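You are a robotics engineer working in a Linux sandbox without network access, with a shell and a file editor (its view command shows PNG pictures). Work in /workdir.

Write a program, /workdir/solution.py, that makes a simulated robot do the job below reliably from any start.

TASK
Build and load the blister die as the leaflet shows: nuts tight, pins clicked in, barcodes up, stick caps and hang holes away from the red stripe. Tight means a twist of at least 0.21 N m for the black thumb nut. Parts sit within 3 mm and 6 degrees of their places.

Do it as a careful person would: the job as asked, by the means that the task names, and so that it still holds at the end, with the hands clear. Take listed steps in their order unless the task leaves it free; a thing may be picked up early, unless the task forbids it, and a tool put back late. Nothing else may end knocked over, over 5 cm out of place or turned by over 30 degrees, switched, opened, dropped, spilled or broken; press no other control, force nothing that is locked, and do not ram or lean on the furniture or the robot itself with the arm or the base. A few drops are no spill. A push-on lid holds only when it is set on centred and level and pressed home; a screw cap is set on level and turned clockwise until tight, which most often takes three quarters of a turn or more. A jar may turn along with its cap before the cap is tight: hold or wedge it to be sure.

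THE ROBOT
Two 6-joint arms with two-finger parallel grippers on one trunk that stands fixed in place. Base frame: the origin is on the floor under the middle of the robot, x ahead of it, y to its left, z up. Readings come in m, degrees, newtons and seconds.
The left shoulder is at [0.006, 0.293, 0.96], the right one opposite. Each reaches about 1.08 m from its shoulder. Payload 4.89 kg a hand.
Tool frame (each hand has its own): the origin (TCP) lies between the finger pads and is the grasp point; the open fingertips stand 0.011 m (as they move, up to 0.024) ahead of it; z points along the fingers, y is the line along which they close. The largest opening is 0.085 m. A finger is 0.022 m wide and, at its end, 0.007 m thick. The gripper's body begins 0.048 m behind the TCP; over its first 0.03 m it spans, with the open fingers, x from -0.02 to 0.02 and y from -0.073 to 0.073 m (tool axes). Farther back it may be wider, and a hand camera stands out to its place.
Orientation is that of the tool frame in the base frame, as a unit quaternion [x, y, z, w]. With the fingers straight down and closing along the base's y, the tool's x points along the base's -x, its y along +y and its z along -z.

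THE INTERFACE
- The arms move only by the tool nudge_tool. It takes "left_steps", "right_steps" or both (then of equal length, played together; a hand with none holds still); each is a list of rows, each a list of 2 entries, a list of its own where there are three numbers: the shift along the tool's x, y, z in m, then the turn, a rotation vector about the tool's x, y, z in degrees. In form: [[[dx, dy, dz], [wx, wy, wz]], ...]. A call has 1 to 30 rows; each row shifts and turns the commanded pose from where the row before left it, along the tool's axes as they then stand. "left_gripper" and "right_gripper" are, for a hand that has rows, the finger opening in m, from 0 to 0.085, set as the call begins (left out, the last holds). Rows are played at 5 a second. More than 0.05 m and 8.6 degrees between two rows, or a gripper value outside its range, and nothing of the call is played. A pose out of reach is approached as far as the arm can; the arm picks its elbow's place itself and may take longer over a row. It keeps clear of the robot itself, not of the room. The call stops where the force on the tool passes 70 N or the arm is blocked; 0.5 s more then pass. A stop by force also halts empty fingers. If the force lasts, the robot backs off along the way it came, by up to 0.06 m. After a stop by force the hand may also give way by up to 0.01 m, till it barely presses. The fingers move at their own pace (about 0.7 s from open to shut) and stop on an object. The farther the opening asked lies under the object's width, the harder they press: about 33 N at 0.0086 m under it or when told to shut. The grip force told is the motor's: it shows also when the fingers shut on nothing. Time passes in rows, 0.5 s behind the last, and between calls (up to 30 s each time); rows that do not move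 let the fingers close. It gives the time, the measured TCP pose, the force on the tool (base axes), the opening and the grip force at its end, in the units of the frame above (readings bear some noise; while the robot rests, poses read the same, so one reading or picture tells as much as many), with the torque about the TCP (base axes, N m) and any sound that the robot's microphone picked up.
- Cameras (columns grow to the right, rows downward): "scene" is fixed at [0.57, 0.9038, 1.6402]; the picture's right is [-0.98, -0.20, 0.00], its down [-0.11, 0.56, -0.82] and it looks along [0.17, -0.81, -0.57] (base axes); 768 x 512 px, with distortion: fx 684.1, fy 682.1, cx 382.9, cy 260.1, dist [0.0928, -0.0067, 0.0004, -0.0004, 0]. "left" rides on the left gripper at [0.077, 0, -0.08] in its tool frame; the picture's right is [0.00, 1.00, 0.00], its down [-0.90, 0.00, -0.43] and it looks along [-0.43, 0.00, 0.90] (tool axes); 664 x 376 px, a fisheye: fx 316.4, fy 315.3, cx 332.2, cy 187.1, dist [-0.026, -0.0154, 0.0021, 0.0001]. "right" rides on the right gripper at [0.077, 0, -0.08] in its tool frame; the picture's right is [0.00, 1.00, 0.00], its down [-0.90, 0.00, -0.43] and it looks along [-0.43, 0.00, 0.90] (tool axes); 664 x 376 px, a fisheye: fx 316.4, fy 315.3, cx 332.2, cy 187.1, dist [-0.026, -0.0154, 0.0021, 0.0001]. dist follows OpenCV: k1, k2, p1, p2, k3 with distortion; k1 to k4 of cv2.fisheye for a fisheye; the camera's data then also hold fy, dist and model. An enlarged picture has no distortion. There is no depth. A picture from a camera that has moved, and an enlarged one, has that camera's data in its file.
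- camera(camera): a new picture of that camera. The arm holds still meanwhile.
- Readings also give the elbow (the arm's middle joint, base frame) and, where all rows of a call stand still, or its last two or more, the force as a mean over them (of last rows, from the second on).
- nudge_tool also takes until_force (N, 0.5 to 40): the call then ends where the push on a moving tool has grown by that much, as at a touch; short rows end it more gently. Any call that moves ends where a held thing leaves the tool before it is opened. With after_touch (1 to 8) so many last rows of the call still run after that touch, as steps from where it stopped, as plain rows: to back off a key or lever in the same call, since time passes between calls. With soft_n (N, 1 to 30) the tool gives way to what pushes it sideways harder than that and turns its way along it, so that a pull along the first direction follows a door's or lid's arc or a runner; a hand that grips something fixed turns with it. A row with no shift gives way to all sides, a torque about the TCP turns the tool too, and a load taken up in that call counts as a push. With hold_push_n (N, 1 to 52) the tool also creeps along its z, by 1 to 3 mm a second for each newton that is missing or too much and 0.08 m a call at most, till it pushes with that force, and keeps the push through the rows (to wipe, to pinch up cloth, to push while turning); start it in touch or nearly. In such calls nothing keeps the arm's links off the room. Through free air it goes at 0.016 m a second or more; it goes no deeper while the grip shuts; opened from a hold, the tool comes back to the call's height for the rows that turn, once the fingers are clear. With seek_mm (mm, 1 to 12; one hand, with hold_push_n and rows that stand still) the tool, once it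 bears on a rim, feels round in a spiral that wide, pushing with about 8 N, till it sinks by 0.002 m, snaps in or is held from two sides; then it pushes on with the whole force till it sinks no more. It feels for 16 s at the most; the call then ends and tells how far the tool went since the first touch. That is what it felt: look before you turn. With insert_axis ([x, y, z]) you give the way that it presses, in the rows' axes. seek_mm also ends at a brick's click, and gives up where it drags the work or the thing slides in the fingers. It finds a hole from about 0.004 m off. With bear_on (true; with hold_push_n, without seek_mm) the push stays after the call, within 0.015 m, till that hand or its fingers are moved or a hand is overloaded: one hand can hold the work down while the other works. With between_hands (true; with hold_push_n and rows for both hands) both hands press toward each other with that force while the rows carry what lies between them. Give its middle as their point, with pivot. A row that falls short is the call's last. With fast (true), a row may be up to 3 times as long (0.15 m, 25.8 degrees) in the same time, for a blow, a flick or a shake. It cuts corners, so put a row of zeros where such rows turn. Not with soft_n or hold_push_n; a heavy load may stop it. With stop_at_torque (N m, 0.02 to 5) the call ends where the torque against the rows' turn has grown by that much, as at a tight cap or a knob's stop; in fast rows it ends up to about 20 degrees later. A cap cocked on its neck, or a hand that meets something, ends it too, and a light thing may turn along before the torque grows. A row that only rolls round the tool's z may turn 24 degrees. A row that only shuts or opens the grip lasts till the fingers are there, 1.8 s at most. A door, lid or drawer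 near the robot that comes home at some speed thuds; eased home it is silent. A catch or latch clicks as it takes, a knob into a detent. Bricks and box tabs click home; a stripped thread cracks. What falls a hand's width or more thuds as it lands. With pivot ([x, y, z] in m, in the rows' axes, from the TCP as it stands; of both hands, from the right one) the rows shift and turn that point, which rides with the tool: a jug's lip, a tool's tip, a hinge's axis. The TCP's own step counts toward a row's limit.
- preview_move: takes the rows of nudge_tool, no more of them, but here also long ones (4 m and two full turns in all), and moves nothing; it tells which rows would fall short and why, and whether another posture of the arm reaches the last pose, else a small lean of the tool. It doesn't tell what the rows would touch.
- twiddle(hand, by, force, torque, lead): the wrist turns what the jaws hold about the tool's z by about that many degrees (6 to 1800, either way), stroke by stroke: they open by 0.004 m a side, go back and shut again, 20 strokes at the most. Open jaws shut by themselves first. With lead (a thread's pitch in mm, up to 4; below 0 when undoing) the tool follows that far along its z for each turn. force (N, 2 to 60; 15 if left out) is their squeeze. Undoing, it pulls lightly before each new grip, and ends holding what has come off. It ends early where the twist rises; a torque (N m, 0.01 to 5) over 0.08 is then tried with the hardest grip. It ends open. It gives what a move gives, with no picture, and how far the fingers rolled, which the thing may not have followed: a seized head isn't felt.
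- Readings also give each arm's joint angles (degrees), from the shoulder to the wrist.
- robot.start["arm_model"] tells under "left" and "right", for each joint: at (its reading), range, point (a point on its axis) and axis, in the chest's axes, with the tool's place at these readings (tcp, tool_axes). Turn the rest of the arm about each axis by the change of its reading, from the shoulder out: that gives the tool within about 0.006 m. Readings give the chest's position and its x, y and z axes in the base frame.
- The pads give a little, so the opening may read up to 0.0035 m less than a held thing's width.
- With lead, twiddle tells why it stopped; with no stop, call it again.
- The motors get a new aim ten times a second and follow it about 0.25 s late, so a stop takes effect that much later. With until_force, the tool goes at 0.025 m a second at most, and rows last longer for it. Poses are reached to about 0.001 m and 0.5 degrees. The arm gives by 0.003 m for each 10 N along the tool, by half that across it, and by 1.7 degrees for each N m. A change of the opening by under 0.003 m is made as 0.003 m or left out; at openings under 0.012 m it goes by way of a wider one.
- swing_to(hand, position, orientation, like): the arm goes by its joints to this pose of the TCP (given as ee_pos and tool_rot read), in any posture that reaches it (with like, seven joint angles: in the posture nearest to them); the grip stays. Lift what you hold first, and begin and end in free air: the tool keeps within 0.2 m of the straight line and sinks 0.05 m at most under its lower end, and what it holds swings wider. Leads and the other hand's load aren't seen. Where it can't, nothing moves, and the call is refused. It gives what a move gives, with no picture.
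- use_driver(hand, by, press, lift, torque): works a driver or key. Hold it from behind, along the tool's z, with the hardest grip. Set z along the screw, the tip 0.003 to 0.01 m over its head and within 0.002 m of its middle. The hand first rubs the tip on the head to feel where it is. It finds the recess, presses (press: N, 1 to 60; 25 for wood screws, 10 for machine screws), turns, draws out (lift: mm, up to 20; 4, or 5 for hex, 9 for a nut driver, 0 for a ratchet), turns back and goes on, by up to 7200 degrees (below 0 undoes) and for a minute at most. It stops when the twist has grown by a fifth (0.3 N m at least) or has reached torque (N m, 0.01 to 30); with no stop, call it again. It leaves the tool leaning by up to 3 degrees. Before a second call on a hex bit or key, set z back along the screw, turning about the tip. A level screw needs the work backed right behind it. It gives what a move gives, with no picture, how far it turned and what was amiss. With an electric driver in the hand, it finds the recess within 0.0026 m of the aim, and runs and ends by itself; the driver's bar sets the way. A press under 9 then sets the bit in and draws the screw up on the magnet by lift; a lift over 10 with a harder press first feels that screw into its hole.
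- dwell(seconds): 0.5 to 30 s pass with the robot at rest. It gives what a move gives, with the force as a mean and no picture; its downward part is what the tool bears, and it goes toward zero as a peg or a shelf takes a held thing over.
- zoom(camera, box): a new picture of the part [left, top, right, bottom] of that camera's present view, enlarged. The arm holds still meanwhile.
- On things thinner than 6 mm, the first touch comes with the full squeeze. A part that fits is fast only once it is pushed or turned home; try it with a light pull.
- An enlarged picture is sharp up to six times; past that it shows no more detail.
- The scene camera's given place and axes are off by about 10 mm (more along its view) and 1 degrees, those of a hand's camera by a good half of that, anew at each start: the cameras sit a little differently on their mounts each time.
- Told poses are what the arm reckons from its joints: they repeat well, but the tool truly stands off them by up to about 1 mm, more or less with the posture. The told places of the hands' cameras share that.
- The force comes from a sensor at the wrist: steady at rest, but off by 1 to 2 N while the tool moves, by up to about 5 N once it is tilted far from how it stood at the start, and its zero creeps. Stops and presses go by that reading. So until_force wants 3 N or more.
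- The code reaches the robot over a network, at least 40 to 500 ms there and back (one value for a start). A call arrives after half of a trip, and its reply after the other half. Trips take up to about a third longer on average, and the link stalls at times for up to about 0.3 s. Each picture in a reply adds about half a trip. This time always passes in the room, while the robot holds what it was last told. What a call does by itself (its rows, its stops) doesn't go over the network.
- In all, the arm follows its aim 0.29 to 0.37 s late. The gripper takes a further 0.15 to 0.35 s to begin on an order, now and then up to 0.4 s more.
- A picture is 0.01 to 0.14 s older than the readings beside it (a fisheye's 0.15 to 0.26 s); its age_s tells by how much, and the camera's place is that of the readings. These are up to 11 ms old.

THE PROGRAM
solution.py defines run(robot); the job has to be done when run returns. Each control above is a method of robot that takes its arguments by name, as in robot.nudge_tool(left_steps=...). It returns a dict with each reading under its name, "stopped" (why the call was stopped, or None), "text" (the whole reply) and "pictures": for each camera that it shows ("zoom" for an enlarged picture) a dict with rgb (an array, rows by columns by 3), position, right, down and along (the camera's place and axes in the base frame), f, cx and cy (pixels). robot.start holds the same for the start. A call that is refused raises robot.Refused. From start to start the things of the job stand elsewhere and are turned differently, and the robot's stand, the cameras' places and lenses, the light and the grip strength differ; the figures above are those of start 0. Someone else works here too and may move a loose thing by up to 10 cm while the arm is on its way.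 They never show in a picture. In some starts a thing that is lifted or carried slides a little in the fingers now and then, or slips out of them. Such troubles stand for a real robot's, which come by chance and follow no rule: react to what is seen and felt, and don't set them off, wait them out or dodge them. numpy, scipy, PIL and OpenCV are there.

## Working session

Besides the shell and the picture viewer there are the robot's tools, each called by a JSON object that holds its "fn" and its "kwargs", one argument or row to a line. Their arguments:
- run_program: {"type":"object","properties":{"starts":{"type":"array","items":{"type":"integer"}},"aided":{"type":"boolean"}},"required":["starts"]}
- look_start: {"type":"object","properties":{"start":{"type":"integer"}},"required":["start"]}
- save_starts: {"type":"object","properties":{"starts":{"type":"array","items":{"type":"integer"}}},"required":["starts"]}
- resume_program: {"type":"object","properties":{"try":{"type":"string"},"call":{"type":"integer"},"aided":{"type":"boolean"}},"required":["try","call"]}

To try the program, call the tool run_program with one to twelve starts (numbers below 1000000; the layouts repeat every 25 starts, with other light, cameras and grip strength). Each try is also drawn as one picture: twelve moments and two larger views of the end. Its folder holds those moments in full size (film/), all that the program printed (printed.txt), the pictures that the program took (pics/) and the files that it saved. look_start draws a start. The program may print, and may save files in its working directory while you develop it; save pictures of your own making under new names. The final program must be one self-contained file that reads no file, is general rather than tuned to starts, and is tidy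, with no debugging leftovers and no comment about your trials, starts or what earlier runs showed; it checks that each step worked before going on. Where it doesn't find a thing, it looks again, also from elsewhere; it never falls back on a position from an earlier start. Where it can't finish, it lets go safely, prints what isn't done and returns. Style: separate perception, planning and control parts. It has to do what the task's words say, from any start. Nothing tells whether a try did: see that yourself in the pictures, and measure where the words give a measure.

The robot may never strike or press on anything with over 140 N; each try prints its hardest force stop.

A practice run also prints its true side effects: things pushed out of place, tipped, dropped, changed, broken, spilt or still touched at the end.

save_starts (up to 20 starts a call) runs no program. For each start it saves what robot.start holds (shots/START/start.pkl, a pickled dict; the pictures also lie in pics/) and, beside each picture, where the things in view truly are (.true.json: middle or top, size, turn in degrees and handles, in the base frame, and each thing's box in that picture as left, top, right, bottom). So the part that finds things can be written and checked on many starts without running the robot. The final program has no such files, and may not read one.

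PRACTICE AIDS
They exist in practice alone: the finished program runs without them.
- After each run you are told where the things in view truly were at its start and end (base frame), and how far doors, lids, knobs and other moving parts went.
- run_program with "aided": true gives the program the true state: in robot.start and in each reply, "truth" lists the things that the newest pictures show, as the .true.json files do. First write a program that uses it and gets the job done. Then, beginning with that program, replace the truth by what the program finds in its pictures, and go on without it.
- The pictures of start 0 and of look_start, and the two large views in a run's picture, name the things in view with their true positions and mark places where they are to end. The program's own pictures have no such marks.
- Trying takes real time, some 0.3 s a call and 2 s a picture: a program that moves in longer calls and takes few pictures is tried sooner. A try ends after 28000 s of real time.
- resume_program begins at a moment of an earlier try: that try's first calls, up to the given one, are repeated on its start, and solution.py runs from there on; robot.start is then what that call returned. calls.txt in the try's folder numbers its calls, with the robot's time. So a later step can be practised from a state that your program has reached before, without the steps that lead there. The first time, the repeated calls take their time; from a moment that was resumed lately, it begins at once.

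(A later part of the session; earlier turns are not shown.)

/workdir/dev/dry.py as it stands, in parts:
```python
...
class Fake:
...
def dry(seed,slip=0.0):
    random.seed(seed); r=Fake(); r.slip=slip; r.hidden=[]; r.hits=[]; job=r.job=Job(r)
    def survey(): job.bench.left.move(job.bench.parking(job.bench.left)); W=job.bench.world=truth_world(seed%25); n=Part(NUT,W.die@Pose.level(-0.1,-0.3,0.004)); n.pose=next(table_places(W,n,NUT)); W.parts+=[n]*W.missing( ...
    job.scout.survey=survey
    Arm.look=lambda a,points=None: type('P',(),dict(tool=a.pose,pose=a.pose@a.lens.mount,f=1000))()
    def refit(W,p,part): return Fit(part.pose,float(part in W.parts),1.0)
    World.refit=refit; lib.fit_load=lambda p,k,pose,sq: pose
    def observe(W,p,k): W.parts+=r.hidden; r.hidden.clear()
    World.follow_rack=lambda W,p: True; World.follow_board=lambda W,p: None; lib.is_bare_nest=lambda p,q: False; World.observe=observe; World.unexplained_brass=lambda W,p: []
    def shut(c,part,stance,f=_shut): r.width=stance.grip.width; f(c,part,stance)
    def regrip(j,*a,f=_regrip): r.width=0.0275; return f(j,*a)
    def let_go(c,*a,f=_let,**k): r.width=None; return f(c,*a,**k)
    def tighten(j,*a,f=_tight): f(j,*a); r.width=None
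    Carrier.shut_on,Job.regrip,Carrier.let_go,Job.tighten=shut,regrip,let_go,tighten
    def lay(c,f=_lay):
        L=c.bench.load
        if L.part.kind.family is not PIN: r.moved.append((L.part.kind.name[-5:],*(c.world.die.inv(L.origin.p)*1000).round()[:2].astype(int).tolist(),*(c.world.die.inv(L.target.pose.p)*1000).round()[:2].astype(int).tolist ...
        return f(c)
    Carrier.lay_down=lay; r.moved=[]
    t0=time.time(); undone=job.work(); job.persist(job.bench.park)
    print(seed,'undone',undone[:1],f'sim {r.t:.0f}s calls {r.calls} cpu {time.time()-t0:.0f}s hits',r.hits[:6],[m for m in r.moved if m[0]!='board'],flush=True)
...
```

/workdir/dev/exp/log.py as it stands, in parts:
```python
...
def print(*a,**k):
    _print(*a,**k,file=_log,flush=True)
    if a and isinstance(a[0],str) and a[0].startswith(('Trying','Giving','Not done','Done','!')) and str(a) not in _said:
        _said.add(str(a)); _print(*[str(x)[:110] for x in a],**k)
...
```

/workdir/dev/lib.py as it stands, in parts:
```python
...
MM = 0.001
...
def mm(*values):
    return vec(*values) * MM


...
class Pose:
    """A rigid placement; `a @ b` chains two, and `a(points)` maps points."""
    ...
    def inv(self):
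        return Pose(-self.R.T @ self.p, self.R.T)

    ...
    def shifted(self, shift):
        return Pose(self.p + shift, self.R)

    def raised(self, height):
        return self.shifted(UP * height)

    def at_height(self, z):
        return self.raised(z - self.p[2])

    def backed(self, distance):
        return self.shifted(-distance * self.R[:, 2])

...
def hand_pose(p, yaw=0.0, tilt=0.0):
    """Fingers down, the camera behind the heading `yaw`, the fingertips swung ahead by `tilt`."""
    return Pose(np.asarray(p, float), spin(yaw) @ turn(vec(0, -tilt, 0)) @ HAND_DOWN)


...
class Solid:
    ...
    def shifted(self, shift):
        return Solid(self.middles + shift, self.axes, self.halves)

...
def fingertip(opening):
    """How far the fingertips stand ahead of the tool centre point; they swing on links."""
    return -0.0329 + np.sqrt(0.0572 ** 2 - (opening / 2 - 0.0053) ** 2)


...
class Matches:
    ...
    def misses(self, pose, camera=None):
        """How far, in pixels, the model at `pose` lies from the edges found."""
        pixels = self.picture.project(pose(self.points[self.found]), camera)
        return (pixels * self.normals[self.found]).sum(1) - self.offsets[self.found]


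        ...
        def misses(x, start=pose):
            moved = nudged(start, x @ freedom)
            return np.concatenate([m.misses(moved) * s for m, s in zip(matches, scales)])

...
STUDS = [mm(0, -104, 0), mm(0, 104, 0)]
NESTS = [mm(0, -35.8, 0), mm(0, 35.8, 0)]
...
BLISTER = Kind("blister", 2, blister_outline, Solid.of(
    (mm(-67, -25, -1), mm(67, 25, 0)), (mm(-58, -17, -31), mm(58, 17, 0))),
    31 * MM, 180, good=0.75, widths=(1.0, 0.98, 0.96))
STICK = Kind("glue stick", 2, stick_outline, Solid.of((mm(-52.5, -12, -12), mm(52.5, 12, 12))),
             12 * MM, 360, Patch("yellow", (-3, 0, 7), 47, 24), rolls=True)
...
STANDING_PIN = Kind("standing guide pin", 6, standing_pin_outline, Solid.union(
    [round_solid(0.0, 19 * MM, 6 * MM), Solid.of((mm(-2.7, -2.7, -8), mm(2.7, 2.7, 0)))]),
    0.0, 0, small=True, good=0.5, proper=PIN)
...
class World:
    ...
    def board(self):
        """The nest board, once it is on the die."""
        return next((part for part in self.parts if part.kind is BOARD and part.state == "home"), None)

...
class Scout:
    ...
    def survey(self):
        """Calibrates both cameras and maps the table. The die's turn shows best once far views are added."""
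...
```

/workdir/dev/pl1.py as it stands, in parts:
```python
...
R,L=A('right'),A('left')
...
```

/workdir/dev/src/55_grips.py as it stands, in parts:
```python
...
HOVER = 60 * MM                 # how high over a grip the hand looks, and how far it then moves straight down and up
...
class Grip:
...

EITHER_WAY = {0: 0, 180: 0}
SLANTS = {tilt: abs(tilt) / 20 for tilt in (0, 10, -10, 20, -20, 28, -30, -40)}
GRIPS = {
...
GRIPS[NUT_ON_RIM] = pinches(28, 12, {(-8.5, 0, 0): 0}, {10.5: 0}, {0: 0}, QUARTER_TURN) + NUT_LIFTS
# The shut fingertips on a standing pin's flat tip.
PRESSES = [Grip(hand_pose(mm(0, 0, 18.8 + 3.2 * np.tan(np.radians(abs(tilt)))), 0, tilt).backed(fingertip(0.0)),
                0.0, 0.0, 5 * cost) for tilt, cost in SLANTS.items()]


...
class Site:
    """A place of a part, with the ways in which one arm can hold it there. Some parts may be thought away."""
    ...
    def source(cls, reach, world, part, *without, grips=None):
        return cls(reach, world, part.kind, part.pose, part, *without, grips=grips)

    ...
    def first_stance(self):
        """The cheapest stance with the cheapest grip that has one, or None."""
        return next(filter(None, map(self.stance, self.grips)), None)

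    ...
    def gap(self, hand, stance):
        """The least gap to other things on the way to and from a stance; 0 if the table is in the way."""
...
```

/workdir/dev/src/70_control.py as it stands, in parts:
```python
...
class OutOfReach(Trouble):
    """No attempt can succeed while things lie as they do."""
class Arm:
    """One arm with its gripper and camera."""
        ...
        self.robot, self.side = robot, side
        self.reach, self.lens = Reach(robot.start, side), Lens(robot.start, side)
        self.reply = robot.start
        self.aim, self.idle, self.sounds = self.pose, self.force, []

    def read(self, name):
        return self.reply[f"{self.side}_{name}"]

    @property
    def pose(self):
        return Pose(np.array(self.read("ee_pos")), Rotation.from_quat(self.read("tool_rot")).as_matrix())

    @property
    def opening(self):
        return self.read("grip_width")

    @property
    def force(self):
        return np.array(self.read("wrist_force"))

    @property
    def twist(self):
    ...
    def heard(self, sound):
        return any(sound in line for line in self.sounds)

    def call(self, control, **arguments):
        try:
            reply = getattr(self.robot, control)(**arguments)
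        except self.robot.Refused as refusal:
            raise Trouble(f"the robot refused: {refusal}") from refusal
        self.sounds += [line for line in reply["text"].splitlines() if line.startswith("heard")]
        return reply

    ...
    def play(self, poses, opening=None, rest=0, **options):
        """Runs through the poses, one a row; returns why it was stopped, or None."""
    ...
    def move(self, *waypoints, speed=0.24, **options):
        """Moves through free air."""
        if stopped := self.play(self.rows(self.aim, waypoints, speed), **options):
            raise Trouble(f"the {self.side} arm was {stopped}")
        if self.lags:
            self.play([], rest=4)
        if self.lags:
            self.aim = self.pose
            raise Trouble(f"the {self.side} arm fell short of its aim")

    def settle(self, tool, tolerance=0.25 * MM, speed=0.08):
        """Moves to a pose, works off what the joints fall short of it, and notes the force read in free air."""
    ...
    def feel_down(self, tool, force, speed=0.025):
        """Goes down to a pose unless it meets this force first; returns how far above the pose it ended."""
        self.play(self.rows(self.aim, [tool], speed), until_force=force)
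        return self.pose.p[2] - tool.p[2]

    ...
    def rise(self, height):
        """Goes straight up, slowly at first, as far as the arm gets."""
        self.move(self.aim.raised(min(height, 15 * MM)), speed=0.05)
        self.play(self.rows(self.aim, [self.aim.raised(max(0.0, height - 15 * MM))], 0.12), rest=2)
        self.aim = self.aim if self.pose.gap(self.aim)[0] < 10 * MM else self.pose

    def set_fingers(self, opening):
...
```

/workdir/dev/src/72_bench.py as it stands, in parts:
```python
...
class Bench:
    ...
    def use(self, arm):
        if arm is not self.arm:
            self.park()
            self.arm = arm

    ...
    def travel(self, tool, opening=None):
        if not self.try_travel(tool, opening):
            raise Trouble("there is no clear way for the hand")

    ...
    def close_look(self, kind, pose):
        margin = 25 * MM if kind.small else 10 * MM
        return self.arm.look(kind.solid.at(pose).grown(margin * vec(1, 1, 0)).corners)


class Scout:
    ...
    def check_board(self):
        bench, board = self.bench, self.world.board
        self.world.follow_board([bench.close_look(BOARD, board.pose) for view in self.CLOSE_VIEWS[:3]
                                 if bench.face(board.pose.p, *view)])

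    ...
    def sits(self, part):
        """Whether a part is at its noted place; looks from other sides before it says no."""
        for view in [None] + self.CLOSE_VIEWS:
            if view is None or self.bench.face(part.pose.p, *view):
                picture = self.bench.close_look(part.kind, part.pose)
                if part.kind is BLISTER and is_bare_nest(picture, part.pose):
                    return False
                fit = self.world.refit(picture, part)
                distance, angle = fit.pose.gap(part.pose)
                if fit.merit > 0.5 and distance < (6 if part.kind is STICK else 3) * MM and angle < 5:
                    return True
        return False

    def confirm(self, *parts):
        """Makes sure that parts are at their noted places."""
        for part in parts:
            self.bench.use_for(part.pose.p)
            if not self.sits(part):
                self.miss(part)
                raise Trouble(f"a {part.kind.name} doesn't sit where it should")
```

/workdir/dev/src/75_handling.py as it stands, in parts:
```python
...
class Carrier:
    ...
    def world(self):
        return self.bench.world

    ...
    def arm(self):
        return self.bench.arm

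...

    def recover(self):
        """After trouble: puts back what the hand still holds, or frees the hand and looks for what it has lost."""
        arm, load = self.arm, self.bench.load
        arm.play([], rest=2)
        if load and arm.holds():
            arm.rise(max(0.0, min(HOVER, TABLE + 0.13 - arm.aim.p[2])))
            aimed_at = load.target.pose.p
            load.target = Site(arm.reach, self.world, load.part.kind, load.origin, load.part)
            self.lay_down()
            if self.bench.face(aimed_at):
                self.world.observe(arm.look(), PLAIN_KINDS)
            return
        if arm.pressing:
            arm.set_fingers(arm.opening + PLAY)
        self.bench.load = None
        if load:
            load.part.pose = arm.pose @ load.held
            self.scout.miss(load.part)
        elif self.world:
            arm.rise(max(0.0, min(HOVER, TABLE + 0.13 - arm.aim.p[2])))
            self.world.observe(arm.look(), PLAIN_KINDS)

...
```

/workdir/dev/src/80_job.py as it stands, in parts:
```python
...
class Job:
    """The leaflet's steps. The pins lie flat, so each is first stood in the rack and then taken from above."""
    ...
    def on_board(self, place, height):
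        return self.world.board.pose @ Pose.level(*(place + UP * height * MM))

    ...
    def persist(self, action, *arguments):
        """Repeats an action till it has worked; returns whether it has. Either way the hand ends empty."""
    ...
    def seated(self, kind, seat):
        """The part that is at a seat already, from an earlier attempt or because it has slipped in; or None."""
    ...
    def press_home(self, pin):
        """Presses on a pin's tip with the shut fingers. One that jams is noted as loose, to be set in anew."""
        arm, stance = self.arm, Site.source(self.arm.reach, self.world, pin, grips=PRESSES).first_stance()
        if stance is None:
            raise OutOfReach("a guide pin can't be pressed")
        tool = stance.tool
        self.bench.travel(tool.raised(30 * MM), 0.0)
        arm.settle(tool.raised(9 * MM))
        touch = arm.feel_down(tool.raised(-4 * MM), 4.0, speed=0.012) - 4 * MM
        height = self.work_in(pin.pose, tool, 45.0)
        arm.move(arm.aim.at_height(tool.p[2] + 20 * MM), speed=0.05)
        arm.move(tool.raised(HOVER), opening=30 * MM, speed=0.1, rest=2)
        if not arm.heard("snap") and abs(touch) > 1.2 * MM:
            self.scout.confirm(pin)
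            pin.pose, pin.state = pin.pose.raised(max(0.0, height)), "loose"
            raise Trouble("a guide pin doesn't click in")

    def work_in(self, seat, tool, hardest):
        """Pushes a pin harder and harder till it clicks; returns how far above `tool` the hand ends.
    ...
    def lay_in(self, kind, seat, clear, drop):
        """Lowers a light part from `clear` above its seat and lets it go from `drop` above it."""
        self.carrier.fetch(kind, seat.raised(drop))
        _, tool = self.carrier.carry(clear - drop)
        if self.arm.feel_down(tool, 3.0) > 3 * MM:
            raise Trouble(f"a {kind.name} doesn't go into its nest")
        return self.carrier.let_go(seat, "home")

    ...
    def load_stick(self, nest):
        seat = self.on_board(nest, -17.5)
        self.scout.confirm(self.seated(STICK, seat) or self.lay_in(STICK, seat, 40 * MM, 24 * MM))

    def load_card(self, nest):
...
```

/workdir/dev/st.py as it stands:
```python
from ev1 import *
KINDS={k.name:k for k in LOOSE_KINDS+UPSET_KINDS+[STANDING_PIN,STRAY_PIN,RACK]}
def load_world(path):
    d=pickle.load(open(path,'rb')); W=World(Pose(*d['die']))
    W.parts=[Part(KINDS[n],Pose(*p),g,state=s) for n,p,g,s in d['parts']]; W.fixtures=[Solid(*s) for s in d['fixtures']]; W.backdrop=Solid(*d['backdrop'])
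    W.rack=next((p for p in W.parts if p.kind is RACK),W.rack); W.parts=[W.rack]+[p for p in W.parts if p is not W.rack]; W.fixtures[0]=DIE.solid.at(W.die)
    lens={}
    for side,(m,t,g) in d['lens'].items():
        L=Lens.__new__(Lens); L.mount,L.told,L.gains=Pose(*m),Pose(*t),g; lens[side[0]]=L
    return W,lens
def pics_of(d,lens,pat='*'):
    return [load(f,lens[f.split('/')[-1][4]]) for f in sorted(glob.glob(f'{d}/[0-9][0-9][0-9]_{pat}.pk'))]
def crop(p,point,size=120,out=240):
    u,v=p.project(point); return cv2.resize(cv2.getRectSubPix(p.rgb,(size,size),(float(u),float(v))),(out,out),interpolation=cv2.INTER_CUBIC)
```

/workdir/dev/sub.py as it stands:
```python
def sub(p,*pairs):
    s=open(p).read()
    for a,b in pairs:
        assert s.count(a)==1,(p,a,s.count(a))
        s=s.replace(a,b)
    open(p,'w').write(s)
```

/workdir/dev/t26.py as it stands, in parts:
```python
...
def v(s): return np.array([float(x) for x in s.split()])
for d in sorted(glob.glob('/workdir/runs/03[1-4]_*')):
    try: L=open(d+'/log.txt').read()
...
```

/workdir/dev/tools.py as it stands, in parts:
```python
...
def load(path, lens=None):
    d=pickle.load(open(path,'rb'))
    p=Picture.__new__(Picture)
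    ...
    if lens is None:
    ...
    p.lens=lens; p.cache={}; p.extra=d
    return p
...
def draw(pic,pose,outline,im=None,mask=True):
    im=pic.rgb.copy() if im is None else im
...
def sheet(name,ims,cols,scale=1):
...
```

```bash
cd /workdir/dev; grep -A24 "take blister right t=1437.9" /workdir/runs/035_start322/log.txt | cut -c1-130; echo; grep -B9 -A12 "forget blister held" /workdir/runs/035_start300/log.txt | cut -c1-130; echo;  grep -B5 -A3 "move trouble.*fell short" /workdir/runs/035_start300/log.txt | cut -c1-130; awk '$2>715 && $2<737' /workdir/runs/035_start324/calls.txt | tr '\n' ';'; sed -i 's/03\[1-4\]_/03[1-9]_/' t26.py; python t26.py | grep 035
```

```text
take blister right t=1437.9 pic=120 at [ -32. -246.   19.] yaw 97 lean 0 w 50.0 cost 0.0+0.4 
  feel t=1440.7 d=[ 0.3  0.7 -0.3] r=[-0.1  0.2  0.1] w=56.4 g=0.2 F=[ 0.7 -0.3  0. ]
    [1442.8] w=49.9 g=1.6 ['stopped in row 1 (right hand): the held thing left the tool; the commanded pose is now the']
    [1444.8] w=47.7 g=7.4 ['stopped in row 5 (right hand): the held thing left the tool; the commanded pose is now the']
    [1448.7] w=46.8 g=7.5 ['stopped in row 4 (right hand): the held thing left the tool; the commanded pose is now the']
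  feel t=1463.8 d=[-0.1 -0.5 15. ] r=[ 0.2  0.1 -0. ] w=45.0 g=4.4 F=[ 0.7 -0.2 -0.3]
Trying again: a blister doesn't go into its nest
recover right [-1. 35. 70.] load True
lay down at [ -32. -246.   19.]
  feel t=1480.8 d=[ 0.5 -0.2  0.3] r=[-0.2 -0.  -0.1] w=45.3 g=5.0 F=[ 0.2 -0.6  1.5]
  seen 124 blister [ 0.1 -0.5  0. ] -0.1 (1.00 1.00)
  seen 125 blister [0.3 0.4 0. ] -0.0 (1.00 1.00)
take blister right t=1501.3 pic=125 at [ -32. -247.   19.] yaw -83 lean 0 w 50.0 cost 0.0+0.4 
  feel t=1504.0 d=[ 0.3 -0.5 -1.2] r=[-0.1 -0.4  0.2] w=56.4 g=0.1 F=[0.2 0.1 0.4]
  shut w=45.0 g=5.1
  feel t=1521.3 d=[ 0.3 -0.1  0.3] r=[-0.2 -0.3 -0.4] w=45.0 g=4.7 F=[ 0.4 -0.4  0.3]
  seen 127 blister [-0.7 -0.5  0. ] -0.2 (0.67 1.00)
= load_blister True 1525.7 pic 127
  seen 128 glue stick [ 0.3 -0.7  0. ] -0.5 (0.84 1.00)
  seen 129 glue stick [-0.3  0.1  0. ] -0.1 (0.82 1.00)
take glue stick right t=1537.8 pic=129 at [-169. -316.    0.] yaw -91 lean 0 w 24.0 cost 0.0+0.4 
  feel t=1540.5 d=[-0.4 -0.1 -0.4] r=[-0.2  0.5 -0.1] w=30.4 g=0.0 F=[ 0.6 -0.2  0.3]
  shut w=23.9 g=17.1
  inward lift [-169. -317.   35.] [-125. -317.   80.]
  feel t=1557.4 d=[ 1.  -0.1  0.7] r=[-0.1  0.2 -0. ] w=23.9 g=17.2 F=[ 0.4  0.  -0.4]

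  seen 134 blister [0.  0.4 0. ] -0.0 (1.00 1.00)
  seen 135 blister [-0.1 -0.1  0. ] 0.0 (1.00 1.00)
take blister right t=1505.8 pic=135 at [-101. -211.   19.] yaw 2 lean 0 w 50.0 cost 0.0+0.1 
  feel t=1508.5 d=[-0.5 -0.6 -0.5] r=[-0.2 -0.2  0.1] w=56.8 g=0.1 F=[ 0.2 -0.7  0.7]
  shut w=44.8 g=11.7
    [1511.3] w=46.4 g=2.1 ['stopped in row 2 (right hand): the held thing left the tool; the commanded pose is now the']
  move trouble the right arm was stopped in row 2 (right hand): the held thing left the tool; the commanded pose is now the measur
Trying again: the right arm was stopped in row 2 (right hand): the held thing left the tool; the commanded pose is now the measure
recover right [-101. -212.   47.] load True
  forget blister held [-101. -212.   33.] pic 135
  add blister [-101. -211.   19.] 2 pic 136
  scan blister True pic 136 1519.9
  seen 137 blister [0.2 0.6 0. ] 0.0 (1.00 1.00)
  seen 138 blister [ 0.  -0.2  0. ] -0.0 (1.00 1.00)
take blister right t=1531.2 pic=138 at [-101. -211.   19.] yaw 2 lean 0 w 50.0 cost 0.0+0.1 
  feel t=1533.9 d=[ 0.3 -0.6 -0.1] r=[ 0.2  0.2 -0.1] w=56.0 g=0.1 F=[ 0.2 -0.3  0.1]
  shut w=45.6 g=3.7
  feel t=1550.9 d=[-0.1 -0.1  0.3] r=[ 0.  -0.2  0.2] w=45.6 g=4.1 F=[ 0.2 -0.4  0.6]
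  seen 140 blister [0.2 0.6 0. ] 0.2 (0.74 1.00)
= load_blister True 1555.7 pic 140
  seen 141 blister [-0.5 -0.7  0. ] -0.0 (1.00 1.00)
  seen 142 blister [0.2 0.3 0. ] -0.0 (0.99 1.00)

  regrip 27.5 17.9 z 59.3
  regrip 27.2 31.7 z 59.2
  draw_up True 0.0 [5, 8, 21, 19, 26, 30, 35, 41] z 59.0
  board 3 [ 0.4  0.5 34. ] [0. 0. 0.]
= screw_on_nut True 1199.8 pic 108
  move trouble the right arm fell short of its aim [-11.4  -8.6  -0.3] [ 0.   0.2 -3.1] 1207.6
Trying again: the right arm fell short of its aim
recover right [-145.  -98.   88.]  False
  seen 110 standing guide pin [-0.1  0.6  0. ] 0.0 (0.97 1.00)
456 715.2 s nudge_tool;457 716.9 s nudge_tool;458 717.1 s preview_move;459 721.0 s nudge_tool;460 722.7 s nudge_tool;461 724.0 s nudge_tool;462 725.3 s nudge_tool;463 727.0 s nudge_tool;464 727.2 s zoom;465 727.7 s preview_move;466 729.2 s nudge_tool;467 729.4 s zoom;468 730.7 s nudge_tool;469 732.1 s nudge_tool;470 733.5 s nudge_tool;471 734.7 s nudge_tool;472 736.0 s nudge_tool;473 736.2 s zoom;035_start300 [0.4 0.5] 0.0 pins [0.2 0.3] [1, 1, 1, 1, 3, 1] cards [[-0.6, 0.7], [0.8, 0.4]]
035_start308 [-0.1  0.3] 0.2 pins [0.2 0.2] [1, 1, 1, 1, 1, 1] cards [[-0.1, -0.2], [-0.0, 0.4]]
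035_start311 [-0.5 -0.8] 0.2 pins [0.2 0. ] [1, 1, 1, 1, 2, 1] cards [[-0.3, -0.5], [-0.1, -0.5]]
035_start313 [0.1 0.2] 0.0 pins [0.3 0.2] [1, 1, 1, 1, 1, 1] cards [[0.2, 0.3], [-0.2, -0.4]]
035_start314 [-0.5 -0.9] 0.2 pins [-0.   0.1] [1, 2, 1, 1, 2, 1] cards [[0.3, -0.7], [0.7, -0.1]]
035_start316 [-1.  -0.8] 0.1 pins [0.1 0.3] [1, 7, 1, 1, 1, 1] cards [[-0.7, -0.2], [-0.2, -0.1]]
035_start318 [ 0.5 -0.2] 0.1 pins [-0.1  0.3] [2, 1, 1, 1, 1, 1] cards [[-0.1, -0.0], [-1.8, -0.2]]
035_start321 [-0.2  0.5] -0.4 pins [0.2 0.1] [1, 1, 1, 1, 2, 2] cards [[-0.2, -0.3], [0.2, 0.2]]
035_start322 [-0.  -0.5] 0.3 pins [0.3 0.1] [1, 3, 1, 1, 1, 1] cards [[0.2, -0.5], [-1.3, -0.5]]
035_start324 [ 0.1 -0.3] -0.1 pins [-0.2  0.2] [1, 1, 1, 2, 1, 1] cards [[0.6, 0.0], [0.2, 0.4]]
```

```bash
cd /workdir/dev; grep -A4 "take glue" /workdir/runs/035_start300/log.txt | cut -c1-130; grep -A4 "take glue" /workdir/runs/035_start316/log.txt | cut -c1-130; python - <<'EOF'
from st import *
ims=[]
d='/workdir/runs/035_start300'; W,lens=load_world(d+'/survey.st')
import re
ns=[int(m) for m in re.findall(r'seen (\d+) glue',open(d+'/log.txt').read())]; print(ns)
for n in (ns[2]-1,ns[2],ns[-1]-1,ns[-1]):
    p=load(glob.glob(f'{d}/{n:03d}*.pk')[0],lens['r']); P=Pose(*p.extra['pose'])
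    if n in ns: P=P.at_height(0.772)
    ims.append(cv2.resize(draw(p,P,STICK.outline),(664,664)))
sheet('a.png',ims,2,0.9)
EOF
```

```text
take glue stick right t=1600.2 pic=146 at [-166. -533.    0.] yaw -130 lean 0 w 24.0 cost 0.0+0.5 
  feel t=1602.8 d=[-0.3  0.2  0.1] r=[-0.1 -0.  -0. ] w=30.4 g=0.0 F=[ 0.5 -0.1  0.5]
  shut w=24.0 g=17.8
  inward lift [-166. -532.   35.] [-125. -532.   80.]
  feel t=1622.2 d=[-0.4 -0.1 -0.1] r=[ 0.  -0.1  0.2] w=24.0 g=18.5 F=[ 0.5 -0.7  0.2]
--
take glue stick right t=1640.4 pic=150 at [  52. -449.    0.] yaw -136 lean 0 w 24.0 cost 0.0+0.6 
  feel t=1643.2 d=[-0.7 -0.3 -0.2] r=[ 0.2 -0.3  0.2] w=30.1 g=0.0 F=[ 0.2 -1.   0.7]
  shut w=24.0 g=17.9
  feel t=1662.0 d=[-0.3 -0.  -0.2] r=[-0.1  0.5 -0.2] w=24.0 g=18.0 F=[ 0.6 -0.4  0.4]
  seen 152 glue stick [4.9 0.8 0. ] 0.1 (0.88 1.00)
take glue stick right t=1411.2 pic=140 at [-148. -488.    0.] yaw -136 lean 0 w 24.0 cost 0.0+0.6 
  feel t=1413.5 d=[-0.5  0.5 -0.3] r=[-0.3  0.  -0. ] w=29.9 g=0.0 F=[ 0.1 -0.2  0.2]
  shut w=24.1 g=20.7
  inward lift [-147. -487.   35.] [-125. -487.   80.]
  feel t=1429.8 d=[ 0.7 -0.3  0.1] r=[-0.2  0.3 -0.2] w=24.1 g=19.8 F=[ 0.9  0.1 -0.2]
--
take glue stick right t=1446.0 pic=144 at [-117. -352.    0.] yaw -165 lean 0 w 24.0 cost 0.0+0.8 
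  feel t=1448.2 d=[-0.2  0.4  0.1] r=[0.2 0.5 0.3] w=29.9 g=0.0 F=[0.9 0.1 0.4]
  shut w=24.1 g=20.4
  feel t=1464.6 d=[ 0.4 -0.  -0.2] r=[-0.1 -0.3 -0. ] w=24.1 g=20.3 F=[0.7 0.  0.2]
  seen 146 glue stick [4.  0.9 0. ] -1.1 (0.82 1.00)
[145, 146, 148, 149, 150, 152]
```

View /workdir/out/a.png

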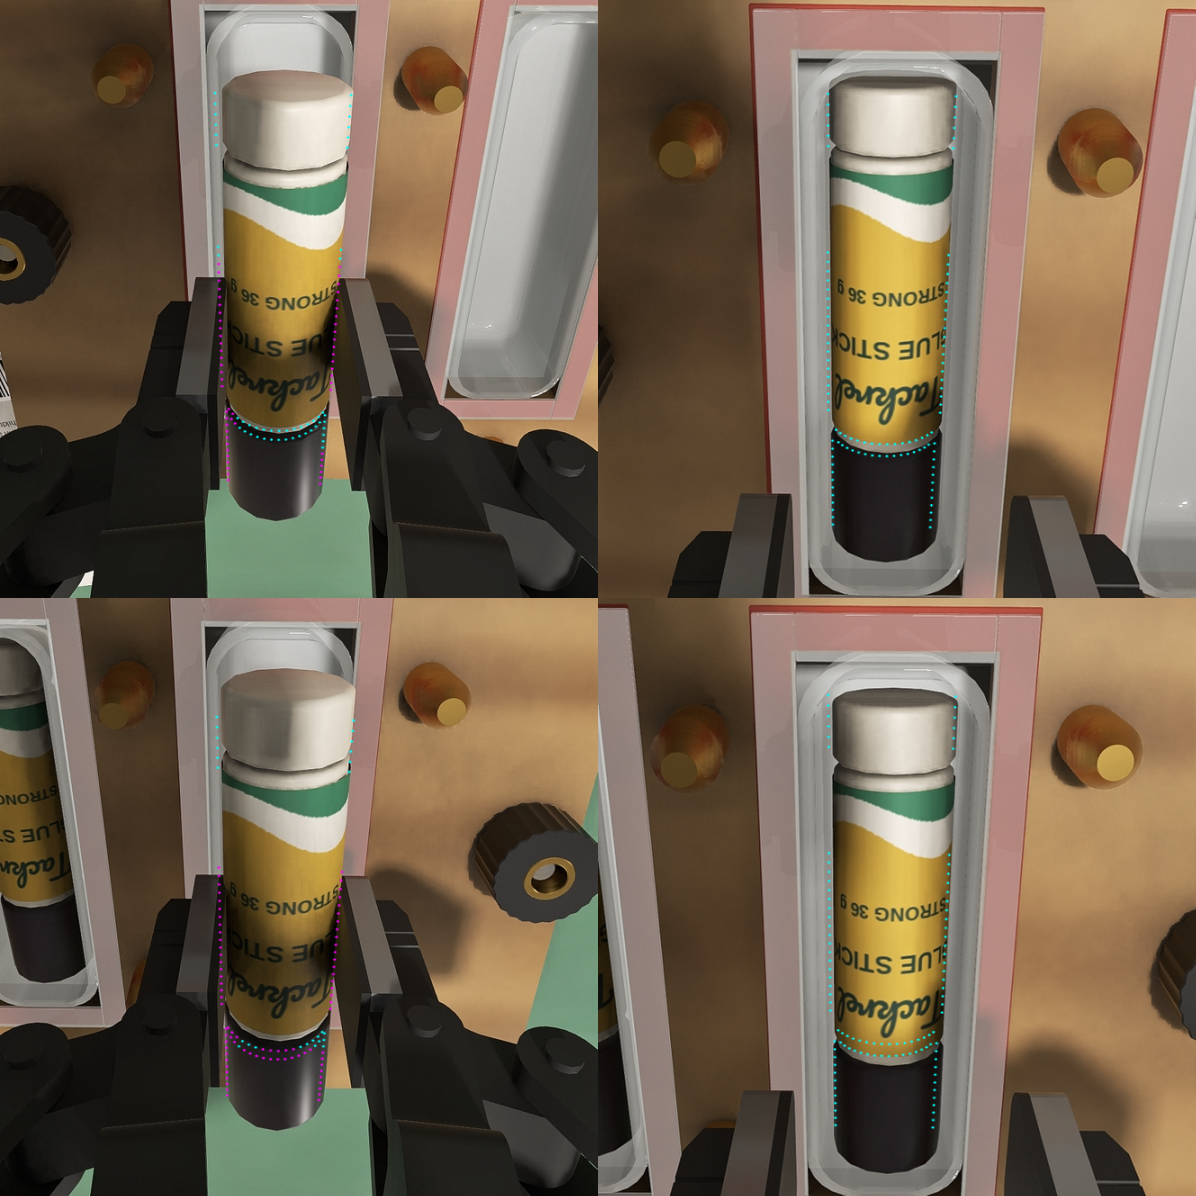

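```bash
cd /workdir/dev; cat > /tmp/e3.py <<'EOF'
from sub import sub
sub('src/70_control.py',
('''    @property
    def lags(self):
        distance, angle = self.pose.gap(self.aim)
        return distance > 10 * MM or angle > 6

    def holds(self):''','''    def misses(self, distance, angle):
        """Whether the hand stands off its aim by more than this."""
        return any(np.greater(self.pose.gap(self.aim), (distance, angle)))

    def holds(self):'''),
('''        if self.lags:
            self.play([], rest=4)
        if self.lags:
''','''        if self.misses(10 * MM, 6.0):
'''),
('''        self.aim = self.aim if self.pose.gap(self.aim)[0] < 10 * MM else self.pose
''','''        self.aim = self.pose if self.misses(4 * MM, 1.0) else self.aim
'''))
sub('src/55_grips.py',
('''# The shut fingertips on a standing pin's flat tip.
PRESSES = [Grip(hand_pose(mm(0, 0, 18.8 + 3.2 * np.tan(np.radians(abs(tilt)))), 0, tilt).backed(fingertip(0.0)),
                0.0, 0.0, 5 * cost) for tilt, cost in SLANTS.items()]
''','''PRESSES = {STANDING_PIN: touches(lambda slope: 18.8 + 3.2 * np.tan(slope), [0]),
           STICK: touches(lambda slope: 12 + 11 * np.sin(slope), EITHER_WAY)}
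'''),
('''EITHER_WAY = {0: 0, 180: 0}
''','''def touches(height, yaws):
    """The shut fingertips on a part's top; `height` gives that of their middle, in mm, from their slope."""
    return [Grip(hand_pose(mm(0, 0, height(np.radians(abs(tilt)))), yaw, tilt).backed(fingertip(0.0)),
                 0.0, 0.0, 5 * SLANTS[tilt]) for yaw, tilt in product(yaws, SLANTS)]


EITHER_WAY = {0: 0, 180: 0}
'''))
sub('src/72_bench.py',
('''distance < (6 if part.kind is STICK else 3) * MM''','''distance < (5 if part.kind is STICK else 3) * MM'''),
('''    def confirm(self, *parts):''','''    def offset(self, part):
        """How far along its length a part lies from its noted place, as seen from where the hand stands."""
        fit = self.world.refit(self.bench.close_look(part.kind, part.pose), part)
        return part.pose.inv(fit.pose.p)[0] if fit.merit > 0.5 else 0.0

    def confirm(self, *parts):'''))
sub('src/75_handling.py',
('''    def recover(self):''','''    def touch(self, part, *without):
        """Sets the shut fingertips on a part's top; returns the tool pose planned, and how far above it they ended."""
        stance = Site.source(self.arm.reach, self.world, part, *without, grips=PRESSES[part.kind]).first_stance()
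        if stance is None:
            raise OutOfReach(f"a {part.kind.name} can't be pressed")
        self.bench.travel(stance.tool.raised(30 * MM), 0.0)
        self.arm.settle(stance.tool.raised(9 * MM))
        return stance.tool, self.arm.feel_down(stance.tool.raised(-4 * MM), 4.0, speed=0.012) - 4 * MM

    def leave(self, tool):
        """Takes the fingertips off a part and opens them, so that the camera shows it."""
        self.arm.move(self.arm.aim.at_height(tool.p[2] + 20 * MM), speed=0.05)
        self.arm.move(tool.raised(HOVER), opening=30 * MM, speed=0.1, rest=2)

    def recover(self):'''))
sub('src/80_job.py',
('''        arm, stance = self.arm, Site.source(self.arm.reach, self.world, pin, grips=PRESSES).first_stance()
        if stance is None:
            raise OutOfReach("a guide pin can't be pressed")
        tool = stance.tool
        self.bench.travel(tool.raised(30 * MM), 0.0)
        arm.settle(tool.raised(9 * MM))
        touch = arm.feel_down(tool.raised(-4 * MM), 4.0, speed=0.012) - 4 * MM
        height = self.work_in(pin.pose, tool, 45.0)
        arm.move(arm.aim.at_height(tool.p[2] + 20 * MM), speed=0.05)
        arm.move(tool.raised(HOVER), opening=30 * MM, speed=0.1, rest=2)
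        if not arm.heard("snap") and abs(touch) > 1.2 * MM:
''','''        tool, touch = self.carrier.touch(pin)
        height = self.work_in(pin.pose, tool, 45.0)
        self.carrier.leave(tool)
        if not self.arm.heard("snap") and abs(touch) > 1.2 * MM:
'''),
('''        seat = self.on_board(nest, -17.5)
        self.scout.confirm(self.seated(STICK, seat) or self.lay_in(STICK, seat, 40 * MM, 24 * MM))
''','''        seat = self.on_board(nest, -14)
        stick = self.seated(STICK, seat) or self.lay_in(STICK, seat, 36.5 * MM, 20.5 * MM)
        self.scout.confirm(stick)
        for _ in range(3):
            offset = self.scout.offset(stick)
            if abs(offset) < 1.5 * MM:
                break
            self.draw_along(stick, -offset)

    def draw_along(self, stick, shift):
        """Draws a stick along its pocket with a light touch; it may have slid as it dropped in."""
        tool, _ = self.carrier.touch(stick, *(part for part in self.world.parts if part.kind is BLISTER))
        pressing = self.arm.aim.raised(-1 * MM)
        self.arm.move(pressing, pressing.shifted(shift * stick.pose.R[:, 0]), speed=0.005, rest=1)
        self.carrier.leave(tool)
'''))
EOF
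PYTHONPATH=. python /tmp/e3.py; cat > exp/s1.py <<'EOF'

def tru(arm):
    pics=arm.call('camera',camera='right')
    out=[]
    for t in pics.get('truth',[]):
        if ('stick' in t['name'] or 'blister' in t['name']):
            c=np.array(t.get('centre') or t.get('middle'))
            q=B[0].world.board.pose.inv(c)*1000
            if abs(q[0])<30 and abs(q[1])<60: out.append((t['name'][-5:],q.round(1).tolist()))
    return out
def run(robot):
    job=Job(robot); job.persist(job.scout.survey); job.persist(job.carrier.clear_round_die)
    for s in STUDS: job.persist(job.set_riser,s)
    job.persist(job.set_board,mm(0,0,0)); job.bench.use(job.arm); job.scout.check_board()
    job.persist(job.load_blister,NESTS[0]); job.persist(job.load_stick,NESTS[0])
    stick=next(p for p in job.world.parts if p.kind is STICK and p.state=='home')
    _move2=Arm.move
    def mv(self,*w,**k):
        _move2(self,*w,**k)
        if k.get('speed')==0.005: print('   drag F',self.force-self.idle,'lean',round(self.pose.lean))
    Arm.move=mv
    print('! start',round(job.scout.offset(stick)*1000,1),tru(job.arm))
    for s in (3,-3,-3,3,2,-2):
        try: job.draw_along(stick,s*MM)
        except Trouble as t: print('! trouble',t)
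        print('! shift',s,round(job.scout.offset(stick)*1000,1),tru(job.arm))
    job.persist(job.bench.park)
EOF
awk 'length>120' src/*.py; ./build.sh exp/dbg.py exp/log.py exp/s1.py; python - <<'EOF'
import json,glob
print(json.load(open(glob.glob('/workdir/shots/0/pics/*scene*.true.json')[0])).__repr__()[:500])
EOF
grep -n "truth" exp/*.py | head -5 | cut -c1-200
sed -i 's/lib.is_bare_nest=lambda p,q: False;/lib.is_bare_nest=lambda p,q: False; Scout.offset=lambda s,p: random.choice((0,0.002));/' dry.py; python dry2.py 0 0 18 13 | cut -c1-200
```

```text
built 2621 lines
{'time_s': 0.0, 'things': [{'name': 'nest board', 'centre': [0.942, 0.108, 0.765], 'size': [0.236, 0.18, 0.01], 'yaw': -98.0, 'tilt': 0, 'foot_top_z': [0.76, 0.77], 'box': [191, 357, 349, 483]}, {'name': 'riser bar', 'centre': [0.671, 0.084, 0.752], 'size': [0.024, 0.15, 0.024], 'yaw': -11.0, 'tilt': 0, 'foot_top_z': [0.74, 0.764], 'box': [409, 394, 451, 469]}, {'name': 'trial blister', 'centre': [0.755, -0.412, 0.755], 'size': [0.05, 0.134, 0.031], 'yaw': -88.0, 'tilt': 0, 'foot_top_z': [0.74, 
exp/data1.py:27:    T={(t['name'],tuple(t['centre'])):t for t in robot.camera(camera='scene')['truth']+robot.start['truth']}
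exp/data1.py:43:        keep(R.look(),f'h_{name}{k}',truth=t)
exp/data1.py:44:        if name in('pin','nut'): keep(R.look(c+box_corners(-0.03*np.ones(3),0.03*np.ones(3))*vec(1,1,0)),f'z_{name}{k}',truth=t)
exp/data1.py:57:        keep(L.look(),f'g_{name}{k}',truth=t)
exp/dbg.py:9:    return [l for l in reply['text'].split('\n') if l.strip() and not l.startswith(('time', 'left', 'right', 'chest', 'truth', 'stops so far'))]
0 undone [] sim 1060s calls 531 cpu 18s hits [] []
18 undone [] sim 1097s calls 551 cpu 21s hits [] []
13 undone [] sim 1023s calls 511 cpu 21s hits [] []
```

```bash
cd /workdir/dev; cat exp/s1.py; ls; wc -l src/*.py; diff -r src snaps/src_035 | head -300
```

```text
def tru(arm):
    pics=arm.call('camera',camera='right')
    out=[]
    for t in pics.get('truth',[]):
        if ('stick' in t['name'] or 'blister' in t['name']):
            c=np.array(t.get('centre') or t.get('middle'))
            q=B[0].world.board.pose.inv(c)*1000
            if abs(q[0])<30 and abs(q[1])<60: out.append((t['name'][-5:],q.round(1).tolist()))
    return out
def run(robot):
    job=Job(robot); job.persist(job.scout.survey); job.persist(job.carrier.clear_round_die)
    for s in STUDS: job.persist(job.set_riser,s)
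    job.persist(job.set_board,mm(0,0,0)); job.bench.use(job.arm); job.scout.check_board()
    job.persist(job.load_blister,NESTS[0]); job.persist(job.load_stick,NESTS[0])
    stick=next(p for p in job.world.parts if p.kind is STICK and p.state=='home')
    _move2=Arm.move
    def mv(self,*w,**k):
        _move2(self,*w,**k)
        if k.get('speed')==0.005: print('   drag F',self.force-self.idle,'lean',round(self.pose.lean))
    Arm.move=mv
    print('! start',round(job.scout.offset(stick)*1000,1),tru(job.arm))
    for s in (3,-3,-3,3,2,-2):
        try: job.draw_along(stick,s*MM)
        except Trouble as t: print('! trouble',t)
        print('! shift',s,round(job.scout.offset(stick)*1000,1),tru(job.arm))
    job.persist(job.bench.park)
ba.py
bad.sh
base0.py
build.sh
cal1.py
cal2.py
cal3.py
cal4.py
dies.py
dry.py
dry2.py
ev1.py
ev2.py
exp
geo1.py
geo2.py
geo3.py
geo4.py
kin0.py
lib.py
montage.py
names.py
pl1.py
plan_view.py
show.py
shuffle.py
snaps
src
st.py
sub.py
t.py
t10.py
t11.py
t12.py
t13.py
t14.py
t15.py
t16.py
t17.py
t18.py
t19.py
t2.py
t20.py
t21.py
t22.py
t23.py
t24.py
t25.py
t26.py
t27.py
t28.py
t29.py
t3.py
t30.py
t4.py
t5.py
t6.py
t7.py
t8.py
t9.py
tools.py
    15 src/00_header.py
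   208 src/10_geometry.py
   103 src/20_camera.py
   203 src/30_fit.py
   180 src/35_parts.py
   186 src/40_find.py
   232 src/45_world.py
    64 src/50_kin.py
   227 src/55_grips.py
    97 src/57_relay.py
    58 src/60_paths.py
   153 src/70_control.py
   239 src/72_bench.py
   237 src/75_handling.py
   259 src/80_job.py
  2461 total
diff -r src/55_grips.py snaps/src_035/55_grips.py
66,71d65
< def touches(height, yaws):
<     """The shut fingertips on a part's top; `height` gives that of their middle, in mm, from their slope."""
<     return [Grip(hand_pose(mm(0, 0, height(np.radians(abs(tilt)))), yaw, tilt).backed(fingertip(0.0)),
<                  0.0, 0.0, 5 * SLANTS[tilt]) for yaw, tilt in product(yaws, SLANTS)]
< 
< 
91,92c85,87
< PRESSES = {STANDING_PIN: touches(lambda slope: 18.8 + 3.2 * np.tan(slope), [0]),
<            STICK: touches(lambda slope: 12 + 11 * np.sin(slope), EITHER_WAY)}
---
> # The shut fingertips on a standing pin's flat tip.
> PRESSES = [Grip(hand_pose(mm(0, 0, 18.8 + 3.2 * np.tan(np.radians(abs(tilt)))), 0, tilt).backed(fingertip(0.0)),
>                 0.0, 0.0, 5 * cost) for tilt, cost in SLANTS.items()]
diff -r src/70_control.py snaps/src_035/70_control.py
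47,49c47,50
<     def misses(self, distance, angle):
<         """Whether the hand stands off its aim by more than this."""
<         return any(np.greater(self.pose.gap(self.aim), (distance, angle)))
---
>     @property
>     def lags(self):
>         distance, angle = self.pose.gap(self.aim)
>         return distance > 10 * MM or angle > 6
106c107,109
<         if self.misses(10 * MM, 6.0):
---
>         if self.lags:
>             self.play([], rest=4)
>         if self.lags:
134c137
<         self.aim = self.pose if self.misses(4 * MM, 1.0) else self.aim
---
>         self.aim = self.aim if self.pose.gap(self.aim)[0] < 10 * MM else self.pose
diff -r src/72_bench.py snaps/src_035/72_bench.py
223c223
<                 if fit.merit > 0.5 and distance < (5 if part.kind is STICK else 3) * MM and angle < 5:
---
>                 if fit.merit > 0.5 and distance < (6 if part.kind is STICK else 3) * MM and angle < 5:
226,230d225
< 
<     def offset(self, part):
<         """How far along its length a part lies from its noted place, as seen from where the hand stands."""
<         fit = self.world.refit(self.bench.close_look(part.kind, part.pose), part)
<         return part.pose.inv(fit.pose.p)[0] if fit.merit > 0.5 else 0.0
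diff -r src/75_handling.py snaps/src_035/75_handling.py
194,207d193
<     def touch(self, part, *without):
<         """Sets the shut fingertips on a part's top; returns the tool pose planned, and how far above it they ended."""
<         stance = Site.source(self.arm.reach, self.world, part, *without, grips=PRESSES[part.kind]).first_stance()
<         if stance is None:
<             raise OutOfReach(f"a {part.kind.name} can't be pressed")
<         self.bench.travel(stance.tool.raised(30 * MM), 0.0)
<         self.arm.settle(stance.tool.raised(9 * MM))
<         return stance.tool, self.arm.feel_down(stance.tool.raised(-4 * MM), 4.0, speed=0.012) - 4 * MM
< 
<     def leave(self, tool):
<         """Takes the fingertips off a part and opens them, so that the camera shows it."""
<         self.arm.move(self.arm.aim.at_height(tool.p[2] + 20 * MM), speed=0.05)
<         self.arm.move(tool.raised(HOVER), opening=30 * MM, speed=0.1, rest=2)
< 
diff -r src/80_job.py snaps/src_035/80_job.py
197c197,203
<         tool, touch = self.carrier.touch(pin)
---
>         arm, stance = self.arm, Site.source(self.arm.reach, self.world, pin, grips=PRESSES).first_stance()
>         if stance is None:
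>             raise OutOfReach("a guide pin can't be pressed")
>         tool = stance.tool
>         self.bench.travel(tool.raised(30 * MM), 0.0)
>         arm.settle(tool.raised(9 * MM))
>         touch = arm.feel_down(tool.raised(-4 * MM), 4.0, speed=0.012) - 4 * MM
199,200c205,207
<         self.carrier.leave(tool)
<         if not self.arm.heard("snap") and abs(touch) > 1.2 * MM:
---
>         arm.move(arm.aim.at_height(tool.p[2] + 20 * MM), speed=0.05)
>         arm.move(tool.raised(HOVER), opening=30 * MM, speed=0.1, rest=2)
>         if not arm.heard("snap") and abs(touch) > 1.2 * MM:
233,247c240,241
<         seat = self.on_board(nest, -14)
<         stick = self.seated(STICK, seat) or self.lay_in(STICK, seat, 36.5 * MM, 20.5 * MM)
<         self.scout.confirm(stick)
<         for _ in range(3):
<             offset = self.scout.offset(stick)
<             if abs(offset) < 1.5 * MM:
<                 break
<             self.draw_along(stick, -offset)
< 
<     def draw_along(self, stick, shift):
<         """Draws a stick along its pocket with a light touch; it may have slid as it dropped in."""
<         tool, _ = self.carrier.touch(stick, *(part for part in self.world.parts if part.kind is BLISTER))
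<         pressing = self.arm.aim.raised(-1 * MM)
<         self.arm.move(pressing, pressing.shifted(shift * stick.pose.R[:, 0]), speed=0.005, rest=1)
<         self.carrier.leave(tool)
---
>         seat = self.on_board(nest, -17.5)
>         self.scout.confirm(self.seated(STICK, seat) or self.lay_in(STICK, seat, 40 * MM, 24 * MM))
```

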